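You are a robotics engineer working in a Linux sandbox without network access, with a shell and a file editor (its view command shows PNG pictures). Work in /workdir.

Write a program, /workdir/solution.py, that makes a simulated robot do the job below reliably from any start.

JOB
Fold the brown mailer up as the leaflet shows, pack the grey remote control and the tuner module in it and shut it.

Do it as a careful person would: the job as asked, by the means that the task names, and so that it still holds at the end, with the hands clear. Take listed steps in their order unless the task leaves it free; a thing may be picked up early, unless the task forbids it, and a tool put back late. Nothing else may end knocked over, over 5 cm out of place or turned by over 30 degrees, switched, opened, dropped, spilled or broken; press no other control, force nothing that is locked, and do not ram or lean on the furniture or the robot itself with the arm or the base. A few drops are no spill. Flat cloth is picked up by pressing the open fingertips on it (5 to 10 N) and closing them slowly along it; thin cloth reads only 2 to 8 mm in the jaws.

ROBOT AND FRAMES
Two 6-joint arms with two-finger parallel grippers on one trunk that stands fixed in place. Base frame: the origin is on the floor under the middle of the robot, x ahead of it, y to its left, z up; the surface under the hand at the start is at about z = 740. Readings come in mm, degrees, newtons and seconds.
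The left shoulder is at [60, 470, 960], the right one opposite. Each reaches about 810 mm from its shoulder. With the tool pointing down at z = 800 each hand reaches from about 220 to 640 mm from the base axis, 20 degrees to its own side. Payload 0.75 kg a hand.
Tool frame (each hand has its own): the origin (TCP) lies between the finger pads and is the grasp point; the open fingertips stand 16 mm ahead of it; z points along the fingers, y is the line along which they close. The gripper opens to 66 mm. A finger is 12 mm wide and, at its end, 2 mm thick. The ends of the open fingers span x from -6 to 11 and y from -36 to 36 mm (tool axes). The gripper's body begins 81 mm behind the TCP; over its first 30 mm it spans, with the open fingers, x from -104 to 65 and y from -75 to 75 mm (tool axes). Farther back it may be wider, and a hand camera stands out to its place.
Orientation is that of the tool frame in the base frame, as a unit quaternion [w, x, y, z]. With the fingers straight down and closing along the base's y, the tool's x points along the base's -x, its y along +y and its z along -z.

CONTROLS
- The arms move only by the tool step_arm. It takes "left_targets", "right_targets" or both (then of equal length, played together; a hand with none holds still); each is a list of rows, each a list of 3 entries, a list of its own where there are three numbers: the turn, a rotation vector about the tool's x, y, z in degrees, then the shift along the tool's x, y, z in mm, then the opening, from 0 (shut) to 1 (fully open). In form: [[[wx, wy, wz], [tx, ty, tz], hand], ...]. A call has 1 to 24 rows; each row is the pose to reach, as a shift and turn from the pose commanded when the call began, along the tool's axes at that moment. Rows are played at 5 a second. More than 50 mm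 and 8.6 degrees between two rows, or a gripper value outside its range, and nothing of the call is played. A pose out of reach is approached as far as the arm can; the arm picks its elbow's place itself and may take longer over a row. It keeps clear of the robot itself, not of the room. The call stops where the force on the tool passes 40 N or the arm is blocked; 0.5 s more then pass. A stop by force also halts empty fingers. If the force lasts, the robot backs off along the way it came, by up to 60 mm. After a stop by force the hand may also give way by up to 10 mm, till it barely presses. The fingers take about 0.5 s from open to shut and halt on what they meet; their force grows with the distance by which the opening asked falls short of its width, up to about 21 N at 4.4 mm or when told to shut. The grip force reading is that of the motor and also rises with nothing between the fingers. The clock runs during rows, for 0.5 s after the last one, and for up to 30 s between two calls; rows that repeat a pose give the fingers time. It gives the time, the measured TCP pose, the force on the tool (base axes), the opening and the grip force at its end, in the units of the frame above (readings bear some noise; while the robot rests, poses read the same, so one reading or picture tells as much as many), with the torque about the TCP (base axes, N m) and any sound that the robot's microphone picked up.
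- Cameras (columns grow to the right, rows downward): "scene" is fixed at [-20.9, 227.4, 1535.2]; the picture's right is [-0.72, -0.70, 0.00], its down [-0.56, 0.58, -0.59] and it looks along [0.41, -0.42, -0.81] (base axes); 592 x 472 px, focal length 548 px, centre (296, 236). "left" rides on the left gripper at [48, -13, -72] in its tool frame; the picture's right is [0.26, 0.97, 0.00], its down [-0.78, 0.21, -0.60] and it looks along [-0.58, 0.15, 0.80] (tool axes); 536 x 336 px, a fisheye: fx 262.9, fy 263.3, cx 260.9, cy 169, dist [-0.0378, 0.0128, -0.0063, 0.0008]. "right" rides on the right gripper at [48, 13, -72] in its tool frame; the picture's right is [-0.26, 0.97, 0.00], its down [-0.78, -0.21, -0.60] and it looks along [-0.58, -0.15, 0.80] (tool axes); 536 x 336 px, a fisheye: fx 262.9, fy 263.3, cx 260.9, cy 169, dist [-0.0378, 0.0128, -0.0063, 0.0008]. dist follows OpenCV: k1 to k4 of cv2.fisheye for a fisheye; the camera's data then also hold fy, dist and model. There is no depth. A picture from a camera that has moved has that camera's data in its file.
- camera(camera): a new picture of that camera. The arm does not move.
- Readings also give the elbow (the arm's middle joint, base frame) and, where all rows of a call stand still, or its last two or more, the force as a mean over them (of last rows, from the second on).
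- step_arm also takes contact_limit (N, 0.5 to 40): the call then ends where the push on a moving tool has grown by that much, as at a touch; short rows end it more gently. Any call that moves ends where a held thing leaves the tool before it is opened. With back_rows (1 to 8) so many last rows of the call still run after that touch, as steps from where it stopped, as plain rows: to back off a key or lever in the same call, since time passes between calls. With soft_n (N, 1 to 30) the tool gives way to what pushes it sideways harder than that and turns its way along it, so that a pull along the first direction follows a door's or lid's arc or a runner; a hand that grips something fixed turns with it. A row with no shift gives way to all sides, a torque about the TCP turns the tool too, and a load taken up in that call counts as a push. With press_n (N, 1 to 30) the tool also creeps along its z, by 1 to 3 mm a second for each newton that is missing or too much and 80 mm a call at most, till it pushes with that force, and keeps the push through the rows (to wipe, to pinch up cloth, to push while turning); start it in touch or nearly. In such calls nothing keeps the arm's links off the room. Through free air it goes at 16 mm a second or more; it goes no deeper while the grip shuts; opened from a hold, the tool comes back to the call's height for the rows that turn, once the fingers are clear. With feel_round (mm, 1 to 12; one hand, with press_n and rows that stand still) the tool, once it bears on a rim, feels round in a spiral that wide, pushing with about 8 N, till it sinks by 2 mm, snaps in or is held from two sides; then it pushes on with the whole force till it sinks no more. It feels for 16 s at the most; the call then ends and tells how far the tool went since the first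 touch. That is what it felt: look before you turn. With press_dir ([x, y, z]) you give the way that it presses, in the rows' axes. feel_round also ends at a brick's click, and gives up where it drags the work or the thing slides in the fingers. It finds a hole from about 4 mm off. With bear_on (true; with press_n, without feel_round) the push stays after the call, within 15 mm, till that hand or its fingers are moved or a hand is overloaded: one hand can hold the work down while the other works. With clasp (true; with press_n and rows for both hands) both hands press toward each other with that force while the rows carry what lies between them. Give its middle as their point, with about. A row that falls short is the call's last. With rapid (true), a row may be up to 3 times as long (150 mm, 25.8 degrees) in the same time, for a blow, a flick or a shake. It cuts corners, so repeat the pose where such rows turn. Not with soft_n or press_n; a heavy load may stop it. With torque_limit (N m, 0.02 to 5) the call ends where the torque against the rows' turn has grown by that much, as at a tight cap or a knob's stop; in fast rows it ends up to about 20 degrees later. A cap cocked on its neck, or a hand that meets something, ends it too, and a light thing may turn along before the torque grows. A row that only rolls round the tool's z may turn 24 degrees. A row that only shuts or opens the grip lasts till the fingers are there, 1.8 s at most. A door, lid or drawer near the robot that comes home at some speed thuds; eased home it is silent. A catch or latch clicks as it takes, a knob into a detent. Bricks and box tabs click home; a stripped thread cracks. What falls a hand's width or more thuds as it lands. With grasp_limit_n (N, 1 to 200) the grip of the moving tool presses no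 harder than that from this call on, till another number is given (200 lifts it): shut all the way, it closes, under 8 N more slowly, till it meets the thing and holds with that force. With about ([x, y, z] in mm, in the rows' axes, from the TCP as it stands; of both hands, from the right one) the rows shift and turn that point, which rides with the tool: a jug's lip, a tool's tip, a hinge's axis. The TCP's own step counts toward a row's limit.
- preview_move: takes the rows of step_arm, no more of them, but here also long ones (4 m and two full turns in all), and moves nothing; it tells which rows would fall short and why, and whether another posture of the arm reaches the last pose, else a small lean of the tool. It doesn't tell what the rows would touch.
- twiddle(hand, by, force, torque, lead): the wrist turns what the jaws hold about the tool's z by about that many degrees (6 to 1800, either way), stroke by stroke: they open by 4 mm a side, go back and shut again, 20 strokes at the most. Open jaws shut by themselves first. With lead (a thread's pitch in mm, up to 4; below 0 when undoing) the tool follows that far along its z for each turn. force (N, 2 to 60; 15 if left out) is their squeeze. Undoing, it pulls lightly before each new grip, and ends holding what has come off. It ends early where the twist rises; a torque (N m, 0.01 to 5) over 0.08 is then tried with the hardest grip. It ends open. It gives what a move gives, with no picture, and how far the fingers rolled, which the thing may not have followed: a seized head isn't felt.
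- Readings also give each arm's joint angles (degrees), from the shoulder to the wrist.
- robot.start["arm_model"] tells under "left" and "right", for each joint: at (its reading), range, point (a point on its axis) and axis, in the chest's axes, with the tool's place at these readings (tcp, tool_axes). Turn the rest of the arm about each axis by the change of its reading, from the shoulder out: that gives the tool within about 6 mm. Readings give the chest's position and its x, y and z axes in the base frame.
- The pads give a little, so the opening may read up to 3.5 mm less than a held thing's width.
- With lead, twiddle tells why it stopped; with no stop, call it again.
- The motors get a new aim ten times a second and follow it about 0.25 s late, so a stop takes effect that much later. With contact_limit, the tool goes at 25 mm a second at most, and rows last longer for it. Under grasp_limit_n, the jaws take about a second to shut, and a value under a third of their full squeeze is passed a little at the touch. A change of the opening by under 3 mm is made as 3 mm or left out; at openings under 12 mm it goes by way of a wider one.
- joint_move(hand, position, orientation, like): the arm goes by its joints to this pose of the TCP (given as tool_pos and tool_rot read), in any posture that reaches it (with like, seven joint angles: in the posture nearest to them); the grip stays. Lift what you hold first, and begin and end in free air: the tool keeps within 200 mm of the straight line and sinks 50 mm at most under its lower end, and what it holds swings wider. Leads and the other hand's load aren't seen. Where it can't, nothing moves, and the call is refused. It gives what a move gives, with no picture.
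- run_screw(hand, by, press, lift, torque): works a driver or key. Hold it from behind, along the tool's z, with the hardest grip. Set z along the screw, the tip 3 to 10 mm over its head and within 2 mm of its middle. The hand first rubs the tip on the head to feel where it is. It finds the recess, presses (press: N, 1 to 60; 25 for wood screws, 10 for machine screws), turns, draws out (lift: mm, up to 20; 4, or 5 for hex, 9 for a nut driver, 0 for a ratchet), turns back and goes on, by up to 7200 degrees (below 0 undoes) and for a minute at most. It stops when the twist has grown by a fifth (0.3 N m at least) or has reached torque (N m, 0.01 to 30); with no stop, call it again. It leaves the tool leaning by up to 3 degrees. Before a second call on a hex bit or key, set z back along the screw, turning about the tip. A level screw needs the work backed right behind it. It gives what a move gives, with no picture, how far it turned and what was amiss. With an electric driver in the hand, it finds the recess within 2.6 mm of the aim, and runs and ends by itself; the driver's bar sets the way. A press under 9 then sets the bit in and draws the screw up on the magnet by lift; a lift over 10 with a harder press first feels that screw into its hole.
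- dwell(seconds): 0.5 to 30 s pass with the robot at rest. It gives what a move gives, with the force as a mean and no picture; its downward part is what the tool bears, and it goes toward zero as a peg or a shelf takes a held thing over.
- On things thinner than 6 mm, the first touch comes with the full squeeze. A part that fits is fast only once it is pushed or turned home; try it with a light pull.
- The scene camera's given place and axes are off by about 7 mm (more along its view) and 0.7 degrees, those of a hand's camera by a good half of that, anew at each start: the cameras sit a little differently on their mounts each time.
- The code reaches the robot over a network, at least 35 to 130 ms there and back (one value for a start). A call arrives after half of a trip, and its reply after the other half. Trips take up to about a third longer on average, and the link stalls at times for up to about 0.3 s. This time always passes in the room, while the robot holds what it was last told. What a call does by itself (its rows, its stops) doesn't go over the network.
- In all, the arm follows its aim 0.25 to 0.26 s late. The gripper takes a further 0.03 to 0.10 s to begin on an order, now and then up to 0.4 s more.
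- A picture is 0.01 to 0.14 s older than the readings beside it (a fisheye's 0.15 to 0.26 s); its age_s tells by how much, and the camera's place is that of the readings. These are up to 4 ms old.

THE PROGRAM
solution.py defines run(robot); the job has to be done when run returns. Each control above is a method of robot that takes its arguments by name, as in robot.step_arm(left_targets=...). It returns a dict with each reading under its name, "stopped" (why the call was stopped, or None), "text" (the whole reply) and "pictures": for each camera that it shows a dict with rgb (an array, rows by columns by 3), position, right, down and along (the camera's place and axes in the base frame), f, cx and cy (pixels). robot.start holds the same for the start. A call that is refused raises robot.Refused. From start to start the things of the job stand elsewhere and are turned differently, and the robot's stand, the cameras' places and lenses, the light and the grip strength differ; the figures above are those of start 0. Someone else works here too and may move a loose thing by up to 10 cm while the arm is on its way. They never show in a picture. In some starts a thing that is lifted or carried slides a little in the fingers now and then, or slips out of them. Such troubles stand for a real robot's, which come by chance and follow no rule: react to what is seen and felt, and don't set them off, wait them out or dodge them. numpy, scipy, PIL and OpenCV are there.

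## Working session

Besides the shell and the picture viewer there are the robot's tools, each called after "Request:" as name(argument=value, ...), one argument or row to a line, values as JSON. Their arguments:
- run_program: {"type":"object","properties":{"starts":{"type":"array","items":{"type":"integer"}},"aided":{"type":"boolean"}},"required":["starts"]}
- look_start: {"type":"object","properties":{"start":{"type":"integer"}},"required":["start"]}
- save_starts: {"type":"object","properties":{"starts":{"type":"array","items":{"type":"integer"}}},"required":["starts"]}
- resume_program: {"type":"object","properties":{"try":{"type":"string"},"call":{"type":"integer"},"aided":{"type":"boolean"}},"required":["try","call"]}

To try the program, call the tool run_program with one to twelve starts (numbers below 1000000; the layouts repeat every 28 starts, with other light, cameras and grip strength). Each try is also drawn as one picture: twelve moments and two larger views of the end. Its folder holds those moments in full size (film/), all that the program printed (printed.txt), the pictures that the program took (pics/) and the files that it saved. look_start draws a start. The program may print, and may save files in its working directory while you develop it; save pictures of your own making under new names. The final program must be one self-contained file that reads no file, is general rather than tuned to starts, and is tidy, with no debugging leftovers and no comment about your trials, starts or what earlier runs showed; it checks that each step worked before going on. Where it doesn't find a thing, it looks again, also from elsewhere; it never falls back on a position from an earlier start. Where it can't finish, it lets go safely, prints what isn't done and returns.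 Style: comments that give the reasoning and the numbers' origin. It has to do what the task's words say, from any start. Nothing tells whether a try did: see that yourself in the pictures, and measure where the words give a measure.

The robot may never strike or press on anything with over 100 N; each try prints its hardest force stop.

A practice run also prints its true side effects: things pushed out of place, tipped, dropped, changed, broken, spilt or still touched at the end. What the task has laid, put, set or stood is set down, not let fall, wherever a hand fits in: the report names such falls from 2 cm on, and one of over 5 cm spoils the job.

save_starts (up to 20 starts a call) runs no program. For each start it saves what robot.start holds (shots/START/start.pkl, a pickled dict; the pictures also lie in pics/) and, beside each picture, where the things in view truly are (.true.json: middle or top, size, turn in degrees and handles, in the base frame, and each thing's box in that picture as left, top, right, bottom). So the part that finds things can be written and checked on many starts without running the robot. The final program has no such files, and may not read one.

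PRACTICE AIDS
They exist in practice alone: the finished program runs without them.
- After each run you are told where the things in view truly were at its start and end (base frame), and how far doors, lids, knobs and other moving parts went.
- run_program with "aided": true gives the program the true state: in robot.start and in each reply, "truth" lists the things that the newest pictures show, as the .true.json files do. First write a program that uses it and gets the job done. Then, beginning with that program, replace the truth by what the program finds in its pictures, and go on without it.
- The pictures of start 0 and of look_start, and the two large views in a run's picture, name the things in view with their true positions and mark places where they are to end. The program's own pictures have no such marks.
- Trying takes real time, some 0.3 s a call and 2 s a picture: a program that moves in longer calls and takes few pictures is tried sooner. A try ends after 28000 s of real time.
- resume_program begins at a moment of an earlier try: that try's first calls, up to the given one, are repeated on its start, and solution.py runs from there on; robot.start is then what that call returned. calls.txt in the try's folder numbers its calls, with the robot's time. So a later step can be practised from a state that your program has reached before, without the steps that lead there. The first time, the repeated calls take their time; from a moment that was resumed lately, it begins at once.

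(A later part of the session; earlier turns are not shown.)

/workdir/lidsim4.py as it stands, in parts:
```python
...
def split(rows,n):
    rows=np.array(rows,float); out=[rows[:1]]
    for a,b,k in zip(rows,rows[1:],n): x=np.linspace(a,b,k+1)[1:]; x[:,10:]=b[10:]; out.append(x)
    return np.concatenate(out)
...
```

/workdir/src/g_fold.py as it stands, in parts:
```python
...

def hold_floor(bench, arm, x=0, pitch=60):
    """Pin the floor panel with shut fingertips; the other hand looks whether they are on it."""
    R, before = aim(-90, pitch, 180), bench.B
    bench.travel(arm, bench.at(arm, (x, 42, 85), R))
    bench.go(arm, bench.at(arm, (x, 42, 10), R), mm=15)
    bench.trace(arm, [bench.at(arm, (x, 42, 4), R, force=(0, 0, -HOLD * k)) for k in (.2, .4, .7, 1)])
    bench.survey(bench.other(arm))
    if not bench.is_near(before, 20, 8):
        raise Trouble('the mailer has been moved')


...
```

Request:
run_program(
  starts=[117,118,119,120,121,122],
)

```text
start 117: the program ran to its end; ended at 1070 s after 502 calls; force stops 0; side effects: none; picture: runs/133_start117/film.png
truly, at the start (base frame, mm): brown mailer middle [357.0, -5.0, 741.0], turned -59.0 degrees; grey remote control middle [460.0, -317.0, 749.0], turned 11.0 degrees; brown mailer inside top [361.0, -3.0, 743.0], turned -59.0 degrees; tuner module middle [500.0, 271.0, 748.0], turned 139.0 degrees; brown mailer left back ear middle [370.0, 138.0, 741.0], turned to 0.0 degrees (shut 90.0, open 0.0); brown mailer left wall top middle [275.0, 130.0, 741.0], turned to 0.0 degrees (shut 90.0, open 0.0); brown mailer left outer wall middle [293.0, 101.0, 741.0], turned to -0.0 degrees (shut 90.0, open 0.0); brown mailer left inner wall middle [258.0, 158.0, 741.0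], turned to 0.0 degrees (shut 90.0, open 0.0); brown mailer right front ear middle [344.0, -148.0, 741.0], turned to -0.0 degrees (shut 90.0, open 0.0); brown mailer left lid wing middle [450.0, 174.0, 741.0], turned to 0.0 degrees (shut 90.0, open 0.0); brown mailer left front ear middle [224.0, 48.0, 741.0], turned to -0.0 degrees (shut 90.0, open 0.0); brown mailer right outer wall middle [422.0, -111.0, 741.0], turned to -0.0 degrees (shut 90.0, open 0.0); brown mailer front wall middle [283.0, -50.0, 741.0], turned to 0.0 degrees (shut 90.0, open 0.0); brown mailer right wall top middle [439.0, -140.0, 741.0], turned to 0.0 degrees (shut 90.0, open 0.0); brown mailer back wall middle [432.0, 40.0, 741.0], turned to -0.0 degrees (shut 90.0, open 0.0); brown mailer right inner wall middle [457.0, -168.0, 741.0], turned to 0.0 degrees (shut 90.0, open 0.0)
truly, at the end (base frame, mm): brown mailer middle [361.0, -1.0, 741.0], turned -90.0 degrees; grey remote control middle [392.0, 6.0, 752.0], turned -178.0 degrees; brown mailer inside top [365.0, -1.0, 743.0], turned -90.0 degrees; tuner module middle [343.0, 6.0, 751.0], turned -1.0 degrees; air blower middle [400.0, 427.0, 796.0], turned -90.0 degrees; swab tube middle [475.0, 427.0, 785.0], turned -90.0 degrees; brown mailer right wall top middle [361.0, -91.0, 803.0], turned to 89.7 degrees (shut 90.0, open 0.0); brown mailer left wall top middle [361.0, 89.0, 802.0], turned to 93.8 degrees (shut 90.0, open 0.0); screen cleaner middle [550.0, 427.0, 792.0], turned -90.0 degrees; brown mailer right outer wall middle [361.0, -94.0, 772.0], turned to 89.5 degrees (shut 90.0, open 0.0); brown mailer right inner wall middle [361.0, -87.0, 773.0], turned to 89.6 degrees (shut 90.0, open 0.0); brown mailer right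 lid wing middle [362.0, -81.0, 778.0], turned to 94.3 degrees (shut 90.0, open 0.0); brown mailer left outer wall middle [361.0, 93.0, 772.0], turned to 89.6 degrees (shut 90.0, open 0.0); brown mailer left inner wall middle [361.0, 86.0, 772.0], turned to 85.6 degrees (shut 90.0, open 0.0); brown mailer left lid wing middle [362.0, 81.0, 778.0], turned to 91.8 degrees (shut 90.0, open 0.0); caddy middle [430.0, 583.0, 754.0], turned -90.0 degrees
truly, parts that move: brown mailer left back ear turns from 90 (shut) to 0 (open) degrees: 0 at the start, 0 to 157.3 on the way, 89.5 at the end; brown mailer left wall top turns from 90 (shut) to 0 (open) degrees: 0 at the start, 0 to 94.5 on the way, 93.8 at the end; brown mailer left outer wall turns from 90 (shut) to 0 (open) degrees: -0 at the start, -0.1 to 90.4 on the way, 89.6 at the end; brown mailer left inner wall turns from 90 (shut) to 0 (open) degrees: 0 at the start, 0 to 108.8 on the way, 85.6 at the end; brown mailer right front ear turns from 90 (shut) to 0 (open) degrees: -0 at the start, -0 to 160.1 on the way, 89.5 at the end; brown mailer left lid wing turns from 90 (shut) to 0 (open) degrees: 0 at the start, 0 to 172 on the way, 91.8 at the end; brown mailer left front ear turns from 90 (shut) to 0 (open) degrees: -0 at the start, -0 to 160.2 on the way, 89.5 at the end; brown mailer right outer wall turns from 90 (shut) to 0 (open) degrees: -0 at the start, -0.1 to 90.3 on the way, 89.5 at the end
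The mailer is folded, packed and shut.

start 118: the program ran to its end; ended at 1067 s after 512 calls; force stops 0; side effects: none; picture: runs/133_start118/film.png
truly, at the start (base frame, mm): brown mailer middle [336.0, -3.0, 741.0], turned -71.0 degrees; grey remote control middle [463.0, -222.0, 749.0], turned -77.0 degrees; brown mailer inside top [340.0, -2.0, 743.0], turned -71.0 degrees; tuner module middle [455.0, 307.0, 748.0], turned -47.0 degrees; brown mailer right inner wall middle [400.0, -183.0, 741.0], turned to 0.0 degrees (shut 90.0, open 0.0); brown mailer right wall top middle [389.0, -152.0, 741.0], turned to 0.0 degrees (shut 90.0, open 0.0); brown mailer right outer wall middle [377.0, -120.0, 741.0], turned to -0.0 degrees (shut 90.0, open 0.0); brown mailer right front ear middle [294.0, -140.0, 741.0], turned to -0.0 degrees (shut 90.0, open 0.0); brown mailer left wall top middle [284.0, 146.0, 741.0], turned to 0.0 degrees (shut 90.0, open 0.0); brown mailer left inner wall middle [273.0, 177.0, 741.0], turned to 0.0 degrees (shut 90.0, open 0.0); brown mailer left outer wall middle [295.0, 114.0, 741.0], turned to -0.0 degrees (shut 90.0, open 0.0); brown mailer left back ear middle [379.0, 134.0, 741.0], turned to 0.0 degrees (shut 90.0, open 0.0); brown mailer right back ear middle [455.0, -83.0, 741.0], turned to 0.0 degrees (shut 90.0, open 0.0); brown mailer left front ear middle [218.0, 77.0, 741.0], turned to -0.0 degrees (shut 90.0, open 0.0); brown mailer left lid wing middle [465.0, 153.0, 741.0], turned to 0.0 degrees (shut 90.0, open 0.0); brown mailer back wall middle [419.0, 26.0, 741.0], turned to -0.0 degrees (shut 90.0, open 0.0)
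truly, at the end (base frame, mm): brown mailer middle [362.0, 1.0, 741.0], turned -91.0 degrees; grey remote control middle [391.0, 3.0, 752.0], turned 179.0 degrees; tuner module middle [343.0, 7.0, 751.0], turned -2.0 degrees; air blower middle [400.0, 477.0, 796.0], turned -90.0 degrees; swab tube middle [475.0, 477.0, 785.0], turned -90.0 degrees; brown mailer right wall top middle [360.0, -89.0, 803.0], turned to 90.2 degrees (shut 90.0, open 0.0); brown mailer left wall top middle [364.0, 92.0, 802.0], turned to 92.2 degrees (shut 90.0, open 0.0); brown mailer right outer wall middle [360.0, -92.0, 772.0], turned to 89.5 degrees (shut 90.0, open 0.0); brown mailer right inner wall middle [360.0, -85.0, 772.0], turned to 89.1 degrees (shut 90.0, open 0.0); brown mailer right lid wing middle [361.0, -79.0, 778.0], turned to 93.9 degrees (shut 90.0, open 0.0); brown mailer left outer wall middle [364.0, 95.0, 772.0], turned to 89.6 degrees (shut 90.0, open 0.0); brown mailer left inner wall middle [364.0, 88.0, 772.0], turned to 87.1 degrees (shut 90.0, open 0.0); brown mailer left lid wing middle [364.0, 83.0, 778.0], turned to 91.3 degrees (shut 90.0, open 0.0); screen cleaner middle [550.0, 477.0, 792.0], turned -90.0 degrees; brown mailer lid middle [362.0, 1.0, 800.0], turned to 91.2 degrees (shut 90.0, open 0.0); brown mailer front wall middle [305.0, 2.0, 772.0], turned to 89.2 degrees (shut 90.0, open 0.0)
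truly, parts that move: brown mailer right inner wall turns from 90 (shut) to 0 (open) degrees: 0 at the start, -0.1 to 108.8 on the way, 89.1 at the end; brown mailer right wall top turns from 90 (shut) to 0 (open) degrees: 0 at the start, 0 to 93.1 on the way, 90.2 at the end; brown mailer right outer wall turns from 90 (shut) to 0 (open) degrees: -0 at the start, -0.1 to 90.4 on the way, 89.5 at the end; brown mailer right front ear turns from 90 (shut) to 0 (open) degrees: -0 at the start, -0 to 161 on the way, 89.5 at the end; brown mailer left wall top turns from 90 (shut) to 0 (open) degrees: 0 at the start, -0.2 to 93.8 on the way, 92.2 at the end; brown mailer left inner wall turns from 90 (shut) to 0 (open) degrees: 0 at the start, 0 to 107.3 on the way, 87.1 at the end; brown mailer left outer wall turns from 90 (shut) to 0 (open) degrees: -0 at the start, -0.1 to 90.4 on the way, 89.6 at the end; brown mailer left back ear turns from 90 (shut) to 0 (open) degrees: 0 at the start, 0 to 157.3 on the way, 89.5 at the end
The mailer is folded, packed and shut.

start 119: the program ran to its end; ended at 1044 s after 500 calls; force stops 0; side effects: none; picture: runs/133_start119/film.png
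truly, at the start (base frame, mm): brown mailer middle [319.0, 57.0, 741.0], turned -76.0 degrees; grey remote control middle [361.0, -206.0, 749.0], turned -60.0 degrees; brown mailer inside top [323.0, 58.0, 743.0], turned -76.0 degrees; tuner module middle [379.0, 362.0, 748.0], turned 26.0 degrees; brown mailer right wall top middle [358.0, -96.0, 741.0], turned to 0.0 degrees (shut 90.0, open 0.0); brown mailer right outer wall middle [349.0, -63.0, 741.0], turned to -0.0 degrees (shut 90.0, open 0.0); brown mailer right inner wall middle [366.0, -128.0, 741.0], turned to 0.0 degrees (shut 90.0, open 0.0); brown mailer right front ear middle [264.0, -75.0, 741.0], turned to -0.0 degrees (shut 90.0, open 0.0); brown mailer right back ear middle [430.0, -34.0, 741.0], turned to 0.0 degrees (shut 90.0, open 0.0); brown mailer front wall middle [235.0, 36.0, 741.0], turned to 0.0 degrees (shut 90.0, open 0.0); brown mailer back wall middle [404.0, 78.0, 741.0], turned to -0.0 degrees (shut 90.0, open 0.0); brown mailer right lid wing middle [513.0, -2.0, 741.0], turned to 0.0 degrees (shut 90.0, open 0.0); brown mailer left back ear middle [375.0, 189.0, 741.0], turned to 0.0 degrees (shut 90.0, open 0.0); brown mailer left wall top middle [281.0, 210.0, 741.0], turned to 0.0 degrees (shut 90.0, open 0.0); brown mailer left inner wall middle [273.0, 243.0, 741.0], turned to 0.0 degrees (shut 90.0, open 0.0); brown mailer left outer wall middle [289.0, 178.0, 741.0], turned to -0.0 degrees (shut 90.0, open 0.0)
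truly, at the end (base frame, mm): brown mailer middle [361.0, -10.0, 741.0], turned -91.0 degrees; grey remote control middle [393.0, -5.0, 752.0], turned -1.0 degrees; tuner module middle [333.0, -12.0, 751.0], turned 178.0 degrees; lens brush middle [325.0, 527.0, 789.0], turned -90.0 degrees; air blower middle [400.0, 527.0, 796.0], turned -90.0 degrees; brown mailer right wall top middle [360.0, -100.0, 803.0], turned to 86.4 degrees (shut 90.0, open 0.0); brown mailer left wall top middle [362.0, 80.0, 803.0], turned to 87.5 degrees (shut 90.0, open 0.0); swab tube middle [475.0, 527.0, 785.0], turned -90.0 degrees; brown mailer right outer wall middle [360.0, -103.0, 772.0], turned to 89.6 degrees (shut 90.0, open 0.0); brown mailer right inner wall middle [360.0, -96.0, 773.0], turned to 92.9 degrees (shut 90.0, open 0.0); brown mailer right lid wing middle [361.0, -91.0, 778.0], turned to 92.7 degrees (shut 90.0, open 0.0); brown mailer left outer wall middle [363.0, 84.0, 772.0], turned to 89.5 degrees (shut 90.0, open 0.0); brown mailer left inner wall middle [362.0, 77.0, 773.0], turned to 91.8 degrees (shut 90.0, open 0.0); brown mailer left lid wing middle [363.0, 71.0, 778.0], turned to 93.0 degrees (shut 90.0, open 0.0); screen cleaner middle [550.0, 527.0, 792.0], turned -90.0 degrees; brown mailer lid middle [362.0, -10.0, 800.0], turned to 91.3 degrees (shut 90.0, open 0.0)
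truly, parts that move: brown mailer right wall top turns from 90 (shut) to 0 (open) degrees: 0 at the start, 0 to 91.6 on the way, 86.4 at the end; brown mailer right outer wall turns from 90 (shut) to 0 (open) degrees: -0 at the start, -0.1 to 90.4 on the way, 89.6 at the end; brown mailer right inner wall turns from 90 (shut) to 0 (open) degrees: 0 at the start, 0 to 108.1 on the way, 92.9 at the end; brown mailer right front ear turns from 90 (shut) to 0 (open) degrees: -0 at the start, -0 to 160.2 on the way, 89.5 at the end; brown mailer right back ear turns from 90 (shut) to 0 (open) degrees: 0 at the start, 0 to 157.5 on the way, 89.5 at the end; brown mailer front wall turns from 90 (shut) to 0 (open) degrees: 0 at the start, 0 to 92 on the way, 89.3 at the end; brown mailer back wall turns from 90 (shut) to 0 (open) degrees: -0 at the start, -0 to 91.3 on the way, 91.1 at the end; brown mailer right lid wing turns from 90 (shut) to 0 (open) degrees: 0 at the start, -1.4 to 172 on the way, 92.7 at the end
The mailer is folded, packed and shut.

start 120: the program ran to its end; ended at 1095 s after 520 calls; force stops 0; side effects: none; picture: runs/133_start120/film.png
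truly, at the start (base frame, mm): brown mailer middle [372.0, -133.0, 741.0], turned -59.0 degrees; grey remote control middle [409.0, -410.0, 749.0], turned 88.0 degrees; brown mailer inside top [375.0, -131.0, 743.0], turned -59.0 degrees; tuner module middle [347.0, 184.0, 748.0], turned -135.0 degrees; brown mailer left back ear middle [386.0, 10.0, 741.0], turned to 0.0 degrees (shut 90.0, open 0.0); brown mailer left wall top middle [290.0, 2.0, 741.0], turned to 0.0 degrees (shut 90.0, open 0.0); brown mailer left outer wall middle [308.0, -27.0, 741.0], turned to -0.0 degrees (shut 90.0, open 0.0); brown mailer left inner wall middle [273.0, 31.0, 741.0], turned to 0.0 degrees (shut 90.0, open 0.0); brown mailer left lid wing middle [466.0, 46.0, 741.0], turned to 0.0 degrees (shut 90.0, open 0.0); brown mailer back wall middle [447.0, -88.0, 741.0], turned to -0.0 degrees (shut 90.0, open 0.0); brown mailer left front ear middle [239.0, -79.0, 741.0], turned to -0.0 degrees (shut 90.0, open 0.0); brown mailer lid middle [519.0, -43.0, 741.0], turned to -0.0 degrees (shut 90.0, open 0.0); brown mailer front wall middle [298.0, -178.0, 741.0], turned to 0.0 degrees (shut 90.0, open 0.0); brown mailer right inner wall middle [471.0, -296.0, 741.0], turned to 0.0 degrees (shut 90.0, open 0.0); brown mailer right wall top middle [454.0, -268.0, 741.0], turned to 0.0 degrees (shut 90.0, open 0.0); brown mailer right front ear middle [358.0, -275.0, 741.0], turned to -0.0 degrees (shut 90.0, open 0.0)
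truly, at the end (base frame, mm): brown mailer middle [362.0, -39.0, 741.0], turned -90.0 degrees; grey remote control middle [394.0, -31.0, 752.0], turned -179.0 degrees; brown mailer inside top [366.0, -39.0, 743.0], turned -90.0 degrees; tuner module middle [340.0, -44.0, 751.0], turned -179.0 degrees; lens brush middle [375.0, 327.0, 789.0], turned -90.0 degrees; air blower middle [450.0, 327.0, 796.0], turned -90.0 degrees; brown mailer right wall top middle [362.0, -129.0, 803.0], turned to 90.1 degrees (shut 90.0, open 0.0); swab tube middle [525.0, 327.0, 785.0], turned -90.0 degrees; brown mailer right outer wall middle [362.0, -133.0, 772.0], turned to 89.5 degrees (shut 90.0, open 0.0); brown mailer right lid wing middle [363.0, -120.0, 778.0], turned to 92.5 degrees (shut 90.0, open 0.0); brown mailer right inner wall middle [362.0, -126.0, 773.0], turned to 89.2 degrees (shut 90.0, open 0.0); brown mailer left wall top middle [363.0, 51.0, 803.0], turned to 87.6 degrees (shut 90.0, open 0.0); screen cleaner middle [600.0, 327.0, 792.0], turned -90.0 degrees; caddy middle [480.0, 483.0, 754.0], turned -90.0 degrees; brown mailer lid middle [363.0, -39.0, 800.0], turned to 91.2 degrees (shut 90.0, open 0.0); brown mailer left outer wall middle [363.0, 54.0, 772.0], turned to 89.5 degrees (shut 90.0, open 0.0)
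truly, parts that move: brown mailer left back ear turns from 90 (shut) to 0 (open) degrees: 0 at the start, 0 to 156.5 on the way, 89.5 at the end; brown mailer left wall top turns from 90 (shut) to 0 (open) degrees: 0 at the start, 0 to 92.3 on the way, 87.6 at the end; brown mailer left outer wall turns from 90 (shut) to 0 (open) degrees: -0 at the start, -0 to 90.4 on the way, 89.5 at the end; brown mailer left inner wall turns from 90 (shut) to 0 (open) degrees: 0 at the start, 0 to 110.1 on the way, 91.7 at the end; brown mailer left lid wing turns from 90 (shut) to 0 (open) degrees: 0 at the start, 0 to 172 on the way, 91.8 at the end; brown mailer back wall turns from 90 (shut) to 0 (open) degrees: -0 at the start, -0 to 91.3 on the way, 91.2 at the end; brown mailer left front ear turns from 90 (shut) to 0 (open) degrees: -0 at the start, -0 to 158.9 on the way, 89.5 at the end; brown mailer lid turns from 90 (shut) to 0 (open) degrees: -0 at the start, -3.7 to 91.3 on the way, 91.2 at the end
The mailer is folded, packed and shut.

start 121: the program ran to its end; ended at 1200 s after 575 calls; force stops 2, the hardest at 40 N; side effects: none; picture: runs/133_start121/film.png
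truly, at the start (base frame, mm): brown mailer middle [333.0, 26.0, 741.0], turned -90.0 degrees; grey remote control middle [506.0, -238.0, 749.0], turned 109.0 degrees; brown mailer inside top [337.0, 26.0, 743.0], turned -90.0 degrees; tuner module middle [360.0, 407.0, 748.0], turned 8.0 degrees; brown mailer right wall top middle [333.0, -132.0, 741.0], turned to 0.0 degrees (shut 90.0, open 0.0); brown mailer right outer wall middle [333.0, -98.0, 741.0], turned to -0.0 degrees (shut 90.0, open 0.0); brown mailer right inner wall middle [334.0, -165.0, 741.0], turned to 0.0 degrees (shut 90.0, open 0.0); brown mailer right front ear middle [248.0, -89.0, 741.0], turned to -0.0 degrees (shut 90.0, open 0.0); brown mailer right back ear middle [419.0, -89.0, 741.0], turned to 0.0 degrees (shut 90.0, open 0.0); swab tube middle [475.0, 527.0, 785.0], turned -90.0 degrees; brown mailer front wall middle [246.0, 25.0, 741.0], turned to 0.0 degrees (shut 90.0, open 0.0); brown mailer back wall middle [420.0, 26.0, 741.0], turned to -0.0 degrees (shut 90.0, open 0.0); air blower middle [400.0, 527.0, 796.0], turned -90.0 degrees; brown mailer right lid wing middle [506.0, -78.0, 741.0], turned to 0.0 degrees (shut 90.0, open 0.0); screen cleaner middle [550.0, 527.0, 792.0], turned -90.0 degrees; brown mailer left inner wall middle [332.0, 217.0, 741.0], turned to 0.0 degrees (shut 90.0, open 0.0)
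truly, at the end (base frame, mm): brown mailer middle [362.0, -6.0, 741.0], turned -91.0 degrees; grey remote control middle [393.0, -1.0, 752.0], turned 178.0 degrees; brown mailer inside top [366.0, -6.0, 743.0], turned -91.0 degrees; tuner module middle [333.0, -13.0, 751.0], turned 178.0 degrees; lens brush middle [325.0, 527.0, 789.0], turned -90.0 degrees; air blower middle [400.0, 527.0, 796.0], turned -90.0 degrees; brown mailer right wall top middle [360.0, -96.0, 803.0], turned to 88.2 degrees (shut 90.0, open 0.0); brown mailer left wall top middle [364.0, 84.0, 802.0], turned to 92.2 degrees (shut 90.0, open 0.0); brown mailer right outer wall middle [360.0, -100.0, 772.0], turned to 89.5 degrees (shut 90.0, open 0.0); brown mailer right inner wall middle [360.0, -92.0, 773.0], turned to 91.1 degrees (shut 90.0, open 0.0); brown mailer right lid wing middle [361.0, -87.0, 778.0], turned to 93.5 degrees (shut 90.0, open 0.0); brown mailer left outer wall middle [364.0, 87.0, 772.0], turned to 89.6 degrees (shut 90.0, open 0.0); brown mailer left inner wall middle [364.0, 80.0, 772.0], turned to 87.1 degrees (shut 90.0, open 0.0); brown mailer left lid wing middle [364.0, 75.0, 778.0], turned to 91.4 degrees (shut 90.0, open 0.0); screen cleaner middle [550.0, 527.0, 792.0], turned -90.0 degrees; brown mailer lid middle [362.0, -6.0, 800.0], turned to 91.3 degrees (shut 90.0, open 0.0)
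truly, parts that move: brown mailer right wall top turns from 90 (shut) to 0 (open) degrees: 0 at the start, -0.4 to 90.9 on the way, 88.2 at the end; brown mailer right outer wall turns from 90 (shut) to 0 (open) degrees: -0 at the start, -0.8 to 90.4 on the way, 89.5 at the end; brown mailer right inner wall turns from 90 (shut) to 0 (open) degrees: 0 at the start, -0.1 to 110.7 on the way, 91.1 at the end; brown mailer right front ear turns from 90 (shut) to 0 (open) degrees: -0 at the start, -0 to 158.1 on the way, 89.5 at the end; brown mailer right back ear turns from 90 (shut) to 0 (open) degrees: 0 at the start, 0 to 156.5 on the way, 89.5 at the end; brown mailer front wall turns from 90 (shut) to 0 (open) degrees: 0 at the start, 0 to 92.1 on the way, 89.2 at the end; brown mailer back wall turns from 90 (shut) to 0 (open) degrees: -0 at the start, -0 to 91.3 on the way, 91.1 at the end; brown mailer right lid wing turns from 90 (shut) to 0 (open) degrees: 0 at the start, -1.4 to 172 on the way, 93.5 at the end
The mailer is folded, packed and shut.

start 122: the program ran to its end; ended at 1008 s after 478 calls; force stops 0; side effects: none; picture: runs/133_start122/film.png
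truly, at the start (base frame, mm): brown mailer middle [372.0, -4.0, 741.0], turned -90.0 degrees; grey remote control middle [371.0, -353.0, 749.0], turned 87.0 degrees; brown mailer inside top [376.0, -3.0, 743.0], turned -90.0 degrees; tuner module middle [395.0, 300.0, 748.0], turned 51.0 degrees; brown mailer right wall top middle [373.0, -161.0, 741.0], turned to 0.0 degrees (shut 90.0, open 0.0); brown mailer right inner wall middle [373.0, -195.0, 741.0], turned to 0.0 degrees (shut 90.0, open 0.0); brown mailer right outer wall middle [372.0, -128.0, 741.0], turned to -0.0 degrees (shut 90.0, open 0.0); brown mailer right back ear middle [458.0, -118.0, 741.0], turned to 0.0 degrees (shut 90.0, open 0.0); brown mailer right front ear middle [287.0, -119.0, 741.0], turned to -0.0 degrees (shut 90.0, open 0.0); brown mailer left wall top middle [370.0, 154.0, 741.0], turned to 0.0 degrees (shut 90.0, open 0.0); brown mailer left inner wall middle [370.0, 188.0, 741.0], turned to 0.0 degrees (shut 90.0, open 0.0); brown mailer left outer wall middle [371.0, 120.0, 741.0], turned to -0.0 degrees (shut 90.0, open 0.0); brown mailer left front ear middle [285.0, 111.0, 741.0], turned to -0.0 degrees (shut 90.0, open 0.0); brown mailer right lid wing middle [545.0, -107.0, 741.0], turned to 0.0 degrees (shut 90.0, open 0.0); brown mailer back wall middle [459.0, -3.0, 741.0], turned to -0.0 degrees (shut 90.0, open 0.0); brown mailer front wall middle [285.0, -4.0, 741.0], turned to 0.0 degrees (shut 90.0, open 0.0)
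truly, at the end (base frame, mm): brown mailer middle [363.0, -6.0, 741.0], turned -92.0 degrees; grey remote control middle [394.0, -1.0, 752.0], turned 178.0 degrees; tuner module middle [334.0, 0.0, 751.0], turned -2.0 degrees; lens brush middle [325.0, 377.0, 789.0], turned -90.0 degrees; air blower middle [400.0, 377.0, 796.0], turned -90.0 degrees; swab tube middle [475.0, 377.0, 785.0], turned -90.0 degrees; brown mailer right wall top middle [361.0, -96.0, 803.0], turned to 88.4 degrees (shut 90.0, open 0.0); screen cleaner middle [550.0, 377.0, 792.0], turned -90.0 degrees; brown mailer left wall top middle [366.0, 84.0, 802.0], turned to 91.6 degrees (shut 90.0, open 0.0); brown mailer right outer wall middle [360.0, -99.0, 772.0], turned to 89.5 degrees (shut 90.0, open 0.0); brown mailer right inner wall middle [361.0, -92.0, 773.0], turned to 90.9 degrees (shut 90.0, open 0.0); brown mailer right lid wing middle [362.0, -87.0, 778.0], turned to 91.8 degrees (shut 90.0, open 0.0); brown mailer left outer wall middle [366.0, 88.0, 772.0], turned to 89.6 degrees (shut 90.0, open 0.0); brown mailer left inner wall middle [366.0, 81.0, 772.0], turned to 87.8 degrees (shut 90.0, open 0.0); brown mailer left lid wing middle [366.0, 75.0, 778.0], turned to 92.3 degrees (shut 90.0, open 0.0); caddy middle [430.0, 533.0, 754.0], turned -90.0 degrees
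truly, parts that move: brown mailer right wall top turns from 90 (shut) to 0 (open) degrees: 0 at the start, 0 to 90.7 on the way, 88.4 at the end; brown mailer right inner wall turns from 90 (shut) to 0 (open) degrees: 0 at the start, 0 to 110 on the way, 90.9 at the end; brown mailer right outer wall turns from 90 (shut) to 0 (open) degrees: -0 at the start, -0.1 to 90.4 on the way, 89.5 at the end; brown mailer right back ear turns from 90 (shut) to 0 (open) degrees: 0 at the start, 0 to 157.9 on the way, 89.5 at the end; brown mailer right front ear turns from 90 (shut) to 0 (open) degrees: -0 at the start, -0 to 159.1 on the way, 89.5 at the end; brown mailer left wall top turns from 90 (shut) to 0 (open) degrees: 0 at the start, 0 to 93.4 on the way, 91.6 at the end; brown mailer left inner wall turns from 90 (shut) to 0 (open) degrees: 0 at the start, 0 to 109.7 on the way, 87.8 at the end; brown mailer left outer wall turns from 90 (shut) to 0 (open) degrees: -0 at the start, -0.1 to 90.4 on the way, 89.6 at the end
The mailer is folded, packed and shut.
```

```bash
cd /workdir && python3 - <<'EOF'
import glob, cv2, numpy as np
tiles=[]
for d in sorted(glob.glob('runs/13[23]_start*')):
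    p=sorted(glob.glob(d+'/pics/*_right.png'), key=lambda s:int(s.split('/')[-1].split('_')[0]))[-1]
    im=cv2.imread(p); im=cv2.resize(im,(402,252)); cv2.putText(im,d.split('start')[1],(5,20),0,.7,(0,255,255),2); tiles.append(im)
cv2.imwrite('v/ends_12.png', np.vstack([np.hstack(tiles[i:i+3]) for i in range(0,12,3)]))
EOF
grep -n joint_move runs/133_start121/calls.txt | tr '\n' ';'; echo; grep -c joint_move runs/13[23]_start*/calls.txt
```

```text
2:2 3.0 s joint_move;3:3 3.9 s joint_move;137:137 256.2 s joint_move;138:138 257.2 s joint_move;147:147 275.2 s joint_move;183:183 343.4 s joint_move;
runs/132_start110/calls.txt:4
runs/132_start111/calls.txt:4
runs/132_start112/calls.txt:2
runs/132_start113/calls.txt:2
runs/132_start114/calls.txt:2
runs/132_start116/calls.txt:2
runs/133_start117/calls.txt:2
runs/133_start118/calls.txt:2
runs/133_start119/calls.txt:6
runs/133_start120/calls.txt:6
runs/133_start121/calls.txt:6
runs/133_start122/calls.txt:2
```

View /workdir/v/ends_12.png

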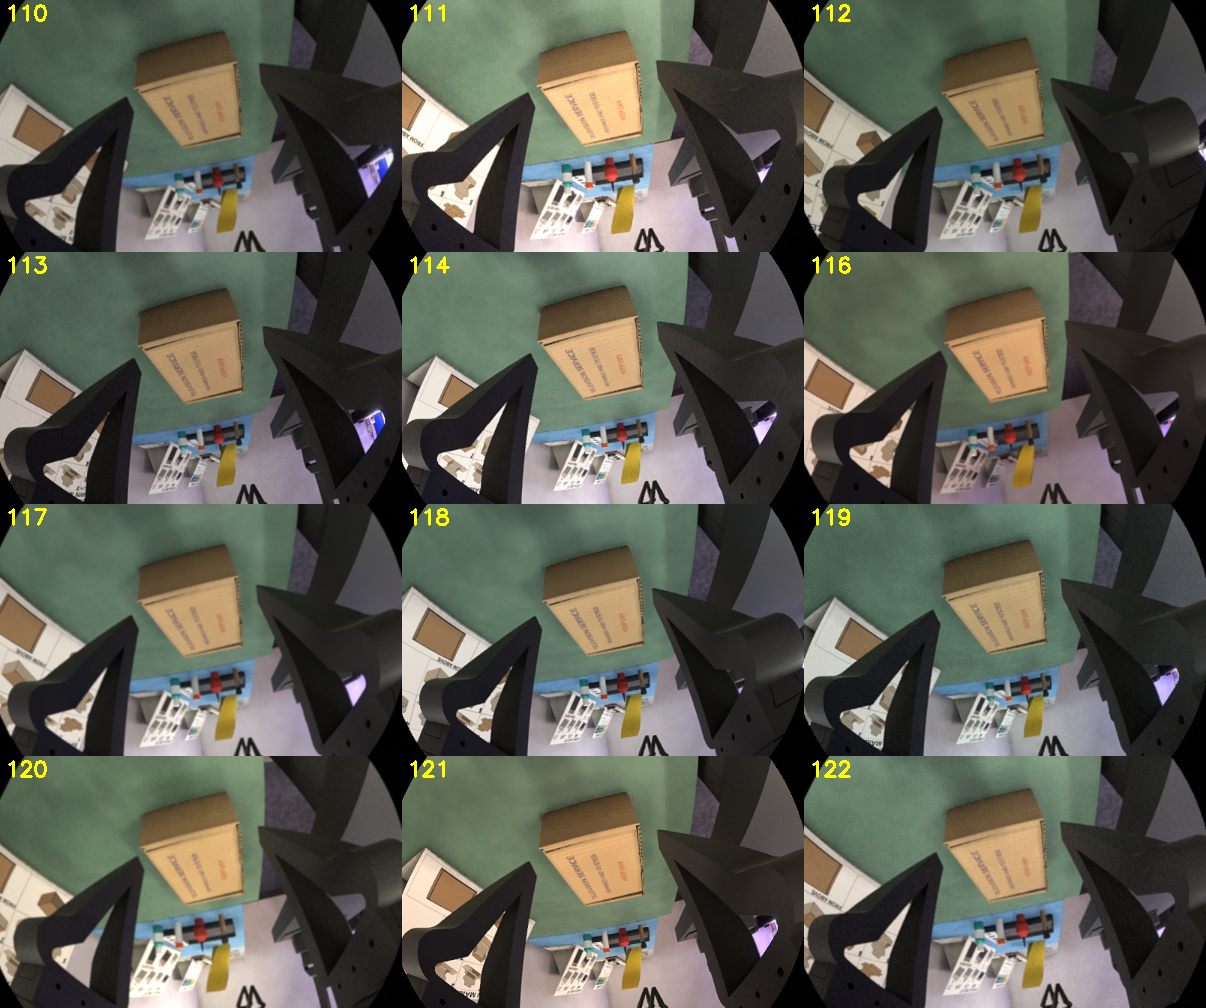

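```bash
cd /workdir && for s in 132_start110 132_start111 133_start119 133_start120; do echo $s $(grep joint_move runs/$s/calls.txt | tail -n +3 | tr '\n' ';'); done; sed -n 128,150p runs/133_start121/calls.txt | tr '\n' ';'; cat > dev/peek2.py <<'EOF'
def run(robot):
    r = robot.start
    print(r['stopped'])
    for k in ('left_tool_pos', 'left_ft_force', 'left_grip_width', 'right_tool_pos', 'right_ft_force', 'right_grip_width'):
        print(k, r[k])
EOF
cp dev/peek2.py solution.py
```

```text
132_start110 333 721.4 s joint_move;334 722.2 s joint_move;
132_start111 343 733.6 s joint_move;344 734.4 s joint_move;
133_start119 281 574.3 s joint_move;282 575.6 s joint_move;294 611.1 s joint_move;295 611.9 s joint_move;
133_start120 299 631.2 s joint_move;300 632.0 s joint_move;345 738.6 s joint_move;346 739.4 s joint_move;
128 242.4 s step_arm;129 244.2 s step_arm;130 245.8 s step_arm;131 247.6 s step_arm;132 249.7 s step_arm;133 250.9 s step_arm;134 252.9 s step_arm;135 254.1 s step_arm;136 255.3 s step_arm;137 256.2 s joint_move;138 257.2 s joint_move;139 258.9 s step_arm;140 264.3 s step_arm;141 267.9 s step_arm;142 268.9 s step_arm;143 269.9 s step_arm;144 271.0 s step_arm;145 272.2 s step_arm;146 274.4 s step_arm;147 275.2 s joint_move;148 275.3 s camera;149 277.6 s step_arm;150 279.4 s step_arm;
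```

Request:
resume_program(
  try="133_start121",
  call=136,
)

```text
start 121: the program ran to its end; ended at 255 s after 0 calls; force stops 1, the hardest at 40 N; side effects: mailer is still touched; picture: runs/134_start121/film.png
truly, at the start (base frame, mm): brown mailer middle [333.0, 26.0, 741.0], turned -90.0 degrees; grey remote control middle [506.0, -238.0, 749.0], turned 109.0 degrees; brown mailer inside top [337.0, 26.0, 743.0], turned -90.0 degrees; tuner module middle [360.0, 407.0, 748.0], turned 8.0 degrees; brown mailer right wall top middle [333.0, -132.0, 741.0], turned to 0.0 degrees (shut 90.0, open 0.0); brown mailer right outer wall middle [333.0, -98.0, 741.0], turned to -0.0 degrees (shut 90.0, open 0.0); brown mailer right inner wall middle [334.0, -165.0, 741.0], turned to 0.0 degrees (shut 90.0, open 0.0); brown mailer right front ear middle [248.0, -89.0, 741.0], turned to -0.0 degrees (shut 90.0, open 0.0); brown mailer right back ear middle [419.0, -89.0, 741.0], turned to 0.0 degrees (shut 90.0, open 0.0); swab tube middle [475.0, 527.0, 785.0], turned -90.0 degrees; brown mailer front wall middle [246.0, 25.0, 741.0], turned to 0.0 degrees (shut 90.0, open 0.0); brown mailer back wall middle [420.0, 26.0, 741.0], turned to -0.0 degrees (shut 90.0, open 0.0); air blower middle [400.0, 527.0, 796.0], turned -90.0 degrees; brown mailer right lid wing middle [506.0, -78.0, 741.0], turned to 0.0 degrees (shut 90.0, open 0.0); screen cleaner middle [550.0, 527.0, 792.0], turned -90.0 degrees; brown mailer left inner wall middle [332.0, 217.0, 741.0], turned to 0.0 degrees (shut 90.0, open 0.0)
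truly, at the end (base frame, mm): brown mailer middle [353.0, -14.0, 741.0], turned -90.0 degrees; grey remote control middle [525.0, -262.0, 749.0], turned -176.0 degrees; brown mailer inside top [357.0, -14.0, 743.0], turned -90.0 degrees; tuner module middle [360.0, 407.0, 748.0], turned 8.0 degrees; brown mailer left inner wall middle [354.0, 177.0, 746.0], turned to 0.6 degrees (shut 90.0, open 0.0); brown mailer left wall top middle [354.0, 144.0, 744.0], turned to 0.9 degrees (shut 90.0, open 0.0); brown mailer left outer wall middle [353.0, 110.0, 743.0], turned to 2.3 degrees (shut 90.0, open 0.0); brown mailer right outer wall middle [353.0, -138.0, 742.0], turned to 0.2 degrees (shut 90.0, open 0.0); brown mailer front wall middle [266.0, -13.0, 742.0], turned to 0.2 degrees (shut 90.0, open 0.0); brown mailer back wall middle [440.0, -14.0, 742.0], turned to 0.0 degrees (shut 90.0, open 0.0); brown mailer right front ear middle [267.0, -128.0, 742.0], turned to 0.0 degrees (shut 90.0, open 0.0); brown mailer right wall top middle [352.0, -171.0, 742.0], turned to 0.1 degrees (shut 90.0, open 0.0); brown mailer right back ear middle [438.0, -129.0, 742.0], turned to 0.0 degrees (shut 90.0, open 0.0); brown mailer left front ear middle [268.0, 80.0, 766.0], turned to 82.4 degrees (shut 90.0, open 0.0); brown mailer left back ear middle [439.0, 80.0, 766.0], turned to 81.6 degrees (shut 90.0, open 0.0); brown mailer right inner wall middle [352.0, -205.0, 742.0], turned to -0.0 degrees (shut 90.0, open 0.0)
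truly, parts that move: brown mailer right wall top turns from 90 (shut) to 0 (open) degrees: 0 at the start, 0 to 0.2 on the way, 0.1 at the end; brown mailer right outer wall turns from 90 (shut) to 0 (open) degrees: -0 at the start, -0 to 0.2 on the way, 0.2 at the end; brown mailer right inner wall turns from 90 (shut) to 0 (open) degrees: 0 at the start, 0 to 0 on the way, -0 at the end; brown mailer right front ear turns from 90 (shut) to 0 (open) degrees: -0 at the start, -0 to -0 on the way, 0 at the end; brown mailer right back ear turns from 90 (shut) to 0 (open) degrees: 0 at the start, 0 to 0 on the way, 0 at the end; brown mailer front wall turns from 90 (shut) to 0 (open) degrees: 0 at the start, 0 to 0.2 on the way, 0.2 at the end; brown mailer back wall turns from 90 (shut) to 0 (open) degrees: -0 at the start, -0 to -0 on the way, 0 at the end; brown mailer right lid wing turns from 90 (shut) to 0 (open) degrees: 0 at the start, 0 to 0 on the way, 0 at the end
stopped in row 3 (right hand): the force on the tool passed its limit at 40 N (the readings are from after the stop); the commanded pose is now the measured one
left_tool_pos [349.0, 179.6, 766.8]
left_ft_force [-0.1, 0.5, -0.3]
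left_grip_width 51.5
right_tool_pos [348.8, -61.8, 759.0]
right_ft_force [-1.0, -0.4, 2.2]
right_grip_width 0.2
```

Request:
resume_program(
  try="133_start121",
  call=146,
)

```text
start 121: the program ran to its end; ended at 274 s after 0 calls; force stops 2, the hardest at 40 N; side effects: mailer is still touched; picture: runs/135_start121/film.png
truly, at the start (base frame, mm): brown mailer middle [333.0, 26.0, 741.0], turned -90.0 degrees; grey remote control middle [506.0, -238.0, 749.0], turned 109.0 degrees; brown mailer inside top [337.0, 26.0, 743.0], turned -90.0 degrees; tuner module middle [360.0, 407.0, 748.0], turned 8.0 degrees; brown mailer right wall top middle [333.0, -132.0, 741.0], turned to 0.0 degrees (shut 90.0, open 0.0); brown mailer right outer wall middle [333.0, -98.0, 741.0], turned to -0.0 degrees (shut 90.0, open 0.0); brown mailer right inner wall middle [334.0, -165.0, 741.0], turned to 0.0 degrees (shut 90.0, open 0.0); brown mailer right front ear middle [248.0, -89.0, 741.0], turned to -0.0 degrees (shut 90.0, open 0.0); brown mailer right back ear middle [419.0, -89.0, 741.0], turned to 0.0 degrees (shut 90.0, open 0.0); swab tube middle [475.0, 527.0, 785.0], turned -90.0 degrees; brown mailer front wall middle [246.0, 25.0, 741.0], turned to 0.0 degrees (shut 90.0, open 0.0); brown mailer back wall middle [420.0, 26.0, 741.0], turned to -0.0 degrees (shut 90.0, open 0.0); air blower middle [400.0, 527.0, 796.0], turned -90.0 degrees; brown mailer right lid wing middle [506.0, -78.0, 741.0], turned to 0.0 degrees (shut 90.0, open 0.0); screen cleaner middle [550.0, 527.0, 792.0], turned -90.0 degrees; brown mailer left inner wall middle [332.0, 217.0, 741.0], turned to 0.0 degrees (shut 90.0, open 0.0)
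truly, at the end (base frame, mm): brown mailer middle [356.0, -60.0, 741.0], turned -87.0 degrees; grey remote control middle [525.0, -262.0, 749.0], turned -176.0 degrees; brown mailer inside top [360.0, -60.0, 743.0], turned -87.0 degrees; tuner module middle [360.0, 407.0, 748.0], turned 8.0 degrees; brown mailer front wall middle [270.0, -64.0, 742.0], turned to 0.3 degrees (shut 90.0, open 0.0); brown mailer back wall middle [443.0, -56.0, 741.0], turned to 0.0 degrees (shut 90.0, open 0.0); brown mailer left front ear middle [266.0, 29.0, 766.0], turned to 81.5 degrees (shut 90.0, open 0.0); brown mailer right outer wall middle [362.0, -184.0, 742.0], turned to 0.0 degrees (shut 90.0, open 0.0); brown mailer left outer wall middle [350.0, 64.0, 741.0], turned to 0.0 degrees (shut 90.0, open 0.0); brown mailer left back ear middle [437.0, 38.0, 766.0], turned to 80.7 degrees (shut 90.0, open 0.0); brown mailer right front ear middle [276.0, -179.0, 742.0], turned to 0.0 degrees (shut 90.0, open 0.0); brown mailer right back ear middle [447.0, -171.0, 742.0], turned to 0.0 degrees (shut 90.0, open 0.0); brown mailer right wall top middle [364.0, -218.0, 742.0], turned to -0.0 degrees (shut 90.0, open 0.0); brown mailer left wall top middle [348.0, 98.0, 742.0], turned to 0.6 degrees (shut 90.0, open 0.0); brown mailer lid middle [528.0, -52.0, 741.0], turned to -0.0 degrees (shut 90.0, open 0.0); brown mailer right inner wall middle [365.0, -251.0, 742.0], turned to -0.1 degrees (shut 90.0, open 0.0)
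truly, parts that move: brown mailer right wall top turns from 90 (shut) to 0 (open) degrees: 0 at the start, 0 to 0.1 on the way, -0 at the end; brown mailer right outer wall turns from 90 (shut) to 0 (open) degrees: -0 at the start, -0 to 0.3 on the way, 0 at the end; brown mailer right inner wall turns from 90 (shut) to 0 (open) degrees: 0 at the start, -0.1 to 0 on the way, -0.1 at the end; brown mailer right front ear turns from 90 (shut) to 0 (open) degrees: -0 at the start, -0 to -0 on the way, 0 at the end; brown mailer right back ear turns from 90 (shut) to 0 (open) degrees: 0 at the start, 0 to 0 on the way, 0 at the end; brown mailer front wall turns from 90 (shut) to 0 (open) degrees: 0 at the start, 0 to 0.3 on the way, 0.3 at the end; brown mailer back wall turns from 90 (shut) to 0 (open) degrees: -0 at the start, -0 to -0 on the way, 0 at the end; brown mailer right lid wing turns from 90 (shut) to 0 (open) degrees: 0 at the start, 0 to 0 on the way, 0 at the end
None
left_tool_pos [276.0, 41.5, 962.2]
left_ft_force [-4.0, 8.6, -3.2]
left_grip_width 66.0
right_tool_pos [348.6, -62.3, 759.0]
right_ft_force [0.2, 2.0, 5.7]
right_grip_width 0.0
```

```bash
cd /workdir && for d in runs/10[5-9]* runs/11[01]* runs/131*; do [ -f $d/say.txt ] || continue; echo -n "$(basename $d): "; grep -E "\. (hold_floor:[4-5]|brace)" $d/say.txt | sed -E 's/.*\. ([a-z_]+):[0-9]+ (.) .* F (\[[^]]*\]) w .* o ([0-9]+).*/\1 \2 \3 o\4/' | grep -E "hold_floor|brace" | awk '{printf "%s; ", $0}' | sed 's/hold_floor/H/g; s/brace/b/g; s/  */ /g' | cut -c1-230; echo; done | head -50
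```

```text
105_start48: 
106_start48: 
107_start48: 
108_start33: H r [-3 4 3] o5; H r [-7 6 20] o4; H l [-5 5 4] o4; H l [-6 3 18] o4; H l [-5 5 4] o2; H l [-6 7 20] o4; H l [-4 4 3] o3; H l [-3 0 15] o3; H l [-3 4 3] o4; H l [-4 3 16] o4; 

108_start34: H r [-5 4 4] o5; H r [-4 3 19] o4; H l [-3 2 3] o5; H l [-4 2 18] o5; H l [-5 4 4] o4; H l [ 0 0 16] o4; H l [-3 4 3] o4; H l [-4 3 18] o3; H l [ 1 -2 2] o4; H l [ 4 -7 15] o3; 

108_start35: H r [-3 4 4] o5; H r [-6 6 22] o4; H l [-4 6 4] o4; H l [-1 2 16] o2; H l [-2 3 4] o3; H l [-1 3 21] o3; H l [-4 4 4] o3; H l [-2 2 17] o4; H l [1 0 3] o4; H l [-1 0 16] o3; 

108_start37: H r [-4 4 3] o6; H r [-2 2 19] o5; H l [-4 4 3] o6; H l [-8 9 22] o5; H l [-4 4 4] o3; H l [-1 1 17] o3; H l [-5 5 4] o2; H l [-5 7 19] o3; H l [ 0 -1 2] o3; H l [-2 2 20] o3; 

108_start58: H r [-3 4 3] o5; H r [-3 3 18] o5; H l [-4 5 4] o5; H l [-4 2 21] o4; H l [-5 5 3] o3; H l [ 1 -1 16] o3; H l [-6 6 3] o4; H l [-2 0 17] o4; H l [1 1 3] o3; H l [-1 -1 17] o3; 

108_start60: H r [-3 2 3] o5; H r [-2 1 18] o4; H l [-4 4 4] o6; H l [-4 4 19] o5; H l [-5 4 2] o4; H l [-2 0 16] o2; H l [-5 5 2] o3; H l [-4 4 18] o3; H l [-3 4 4] o4; H l [ 0 -3 17] o4; 

109_start38: H r [-5 5 3] o5; H r [-4 3 19] o5; H l [-5 4 3] o5; H l [-3 5 19] o5; H l [-4 3 4] o3; H l [-2 2 18] o2; H l [-5 3 4] o4; H l [ 0 0 14] o2; H l [-4 4 4] o3; H l [-2 1 15] o3; 

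109_start39: H r [-4 5 3] o4; H r [-4 4 18] o4; H l [-5 4 3] o5; H l [-2 1 18] o4; H l [-2 3 4] o6; H l [ 0 0 16] o5; H l [-5 5 4] o3; H l [-5 6 17] o4; H l [-5 5 3] o3; H l [-3 4 18] o3; H l [0 1 2] o3; H l [-2 2 16] o3; 

109_start40: H r [ 0 -1 4] o4; H r [-1 -1 15] o4; H l [-3 5 3] o5; H l [-6 6 19] o5; H l [-5 5 4] o5; H l [-3 2 17] o4; H l [-5 5 3] o3; H l [-4 2 16] o2; H l [-4 3 3] o4; H l [-4 2 17] o5; 

109_start41: 
109_start42: H r [-5 4 4] o4; H r [-1 1 18] o4; H l [-4 4 4] o4; H l [-3 4 18] o4; H l [-5 6 3] o2; H l [-4 6 19] o3; H l [-3 4 4] o2; H l [-5 3 16] o1; H l [0 0 2] o3; H l [ 3 -5 13] o3; 

109_start44: H r [-2 2 3] o4; H r [-4 3 18] o5; H l [-1 1 3] o6; H l [-2 1 17] o5; H l [-3 3 3] o3; H l [-4 3 18] o3; H l [-5 5 3] o3; H l [-7 6 18] o3; H l [0 1 4] o5; H l [ 0 -2 17] o2; 

110_start38: H r [-4 3 3] o5; H r [-5 4 22] o5; H l [-5 4 3] o5; H l [-1 0 16] o5; H l [-2 2 4] o3; H l [-2 1 15] o3; H l [-2 2 3] o4; H l [ 2 -3 12] o3; H l [-1 0 3] o3; H l [-3 2 17] o3; 

110_start41: H r [-3 4 3] o5; H r [-5 3 18] o4; H l [-3 2 4] o5; H l [-6 4 19] o3; H l [-3 3 2] o2; H l [-5 4 19] o3; H l [-2 3 3] o3; H l [-6 3 18] o3; H l [1 0 3] o4; H l [-4 1 19] o4; 

110_start45: H r [-2 1 4] o5; H r [-2 4 19] o4; H l [-4 4 3] o3; H l [-3 3 19] o3; H l [-3 3 4] o2; H l [-3 3 18] o2; H l [-4 3 3] o4; H l [-3 2 16] o3; H l [-5 6 3] o1; H l [-4 1 17] o3; 

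110_start47: H r [-3 3 3] o5; H r [-7 8 21] o4; H l [-6 3 4] o6; H l [-3 2 19] o4; H l [-2 3 3] o3; H l [-5 5 19] o3; H l [-4 4 4] o5; H l [-5 3 19] o4; H l [-2 1 3] o4; H l [ 2 -4 16] o3; 

110_start49: H r [-4 4 4] o6; H r [-5 4 17] o5; H l [-3 3 3] o6; H l [-1 -1 16] o4; H l [-4 4 3] o4; H l [-5 5 18] o3; H l [-4 4 4] o3; H l [-3 2 17] o3; H l [-1 0 1] o3; H l [ 1 -4 14] o2; 

110_start50: H r [-3 4 4] o5; H r [-1 0 17] o4; H l [-4 4 4] o4; H l [-3 1 19] o4; H l [-4 5 3] o3; H l [ 0 -1 18] o3; H l [-4 4 4] o4; H l [-3 1 18] o3; H l [-5 5 4] o4; H l [-1 -2 18] o4; 

111_start38: H r [-4 5 3] o5; H r [-5 4 19] o5; b l [ 1 7 -5] o19; b l [10 -8 -3] o17; b l [ 2 5 -6] o20; b l [ 4 -8 -4] o19; b l [ 1 17 -5] o22; b l [ 3 -5 -1] o15; H l [-3 3 3] o5; H l [-3 4 16] o4; b r [-1 8 -5] o19; b r [10 -9 -3] o19; b r

111_start43: H r [-3 4 3] o5; H r [-4 5 21] o4; b l [ 3 4 -5] o22; b l [10 -9 -4] o22; b l [ 3 3 -7] o21; b l [ 5 -6 -4] o20; b l [ 2 15 -2] o24; b l [ 6 -5 -5] o20; H l [-4 5 4] o4; H l [-4 3 19] o4; b r [ 6 4 -6] o17; b r [10 -7 -2] o18; b r

111_start51: H r [-2 3 3] o5; H r [-6 5 17] o4; b l [ 1 6 -5] o19; b l [11 -8 -3] o19; b l [ 1 4 -6] o19; b l [ 5 -8 -4] o18; b l [-2 17 -5] o18; b l [ 6 -5 -3] o15; H l [-5 6 3] o5; H l [-2 1 15] o4; b r [ 2 -2 -3] o15; b r [ 9 -7 -4] o16; b 

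111_start53: H r [-4 6 4] o5; H r [-5 5 20] o4; b l [ 2 6 -6] o22; b l [ 8 -9 -4] o21; b l [ 1 6 -6] o21; b l [ 5 -8 -4] o20; b l [-1 15 -5] o21; b l [ 6 -7 -4] o18; H l [-4 5 3] o5; H l [-2 4 17] o6; b r [ 3 6 -4] o17; b r [ 9 -7 -3] o17; b r

111_start54: H r [-1 2 3] o6; H r [ 1 -2 14] o5; b l [ 3 5 -5] o17; b l [ 10 -10 -3] o16; b l [ 2 4 -5] o18; b l [ 5 -7 -4] o17; b l [ 1 15 -4] o22; b l [ 4 -4 -2] o18; b l [ 7 2 -6] o19; b l [ 9 -9 -3] o19; H l [-4 5 3] o4; H l [-3 2 18] o4; 

111_start55: H r [-1 1 3] o5; H r [-4 3 17] o4; b l [ 4 5 -6] o18; b l [ 9 -8 -4] o18; b l [ 1 7 -5] o17; b l [ 4 -6 -4] o17; b l [ 2 16 -3] o22; b l [ 4 -3 -2] o19; b l [ 3 5 -4] o20; b l [10 -8 -3] o16; H l [-4 5 3] o5; H l [-2 1 18] o4; b r
```

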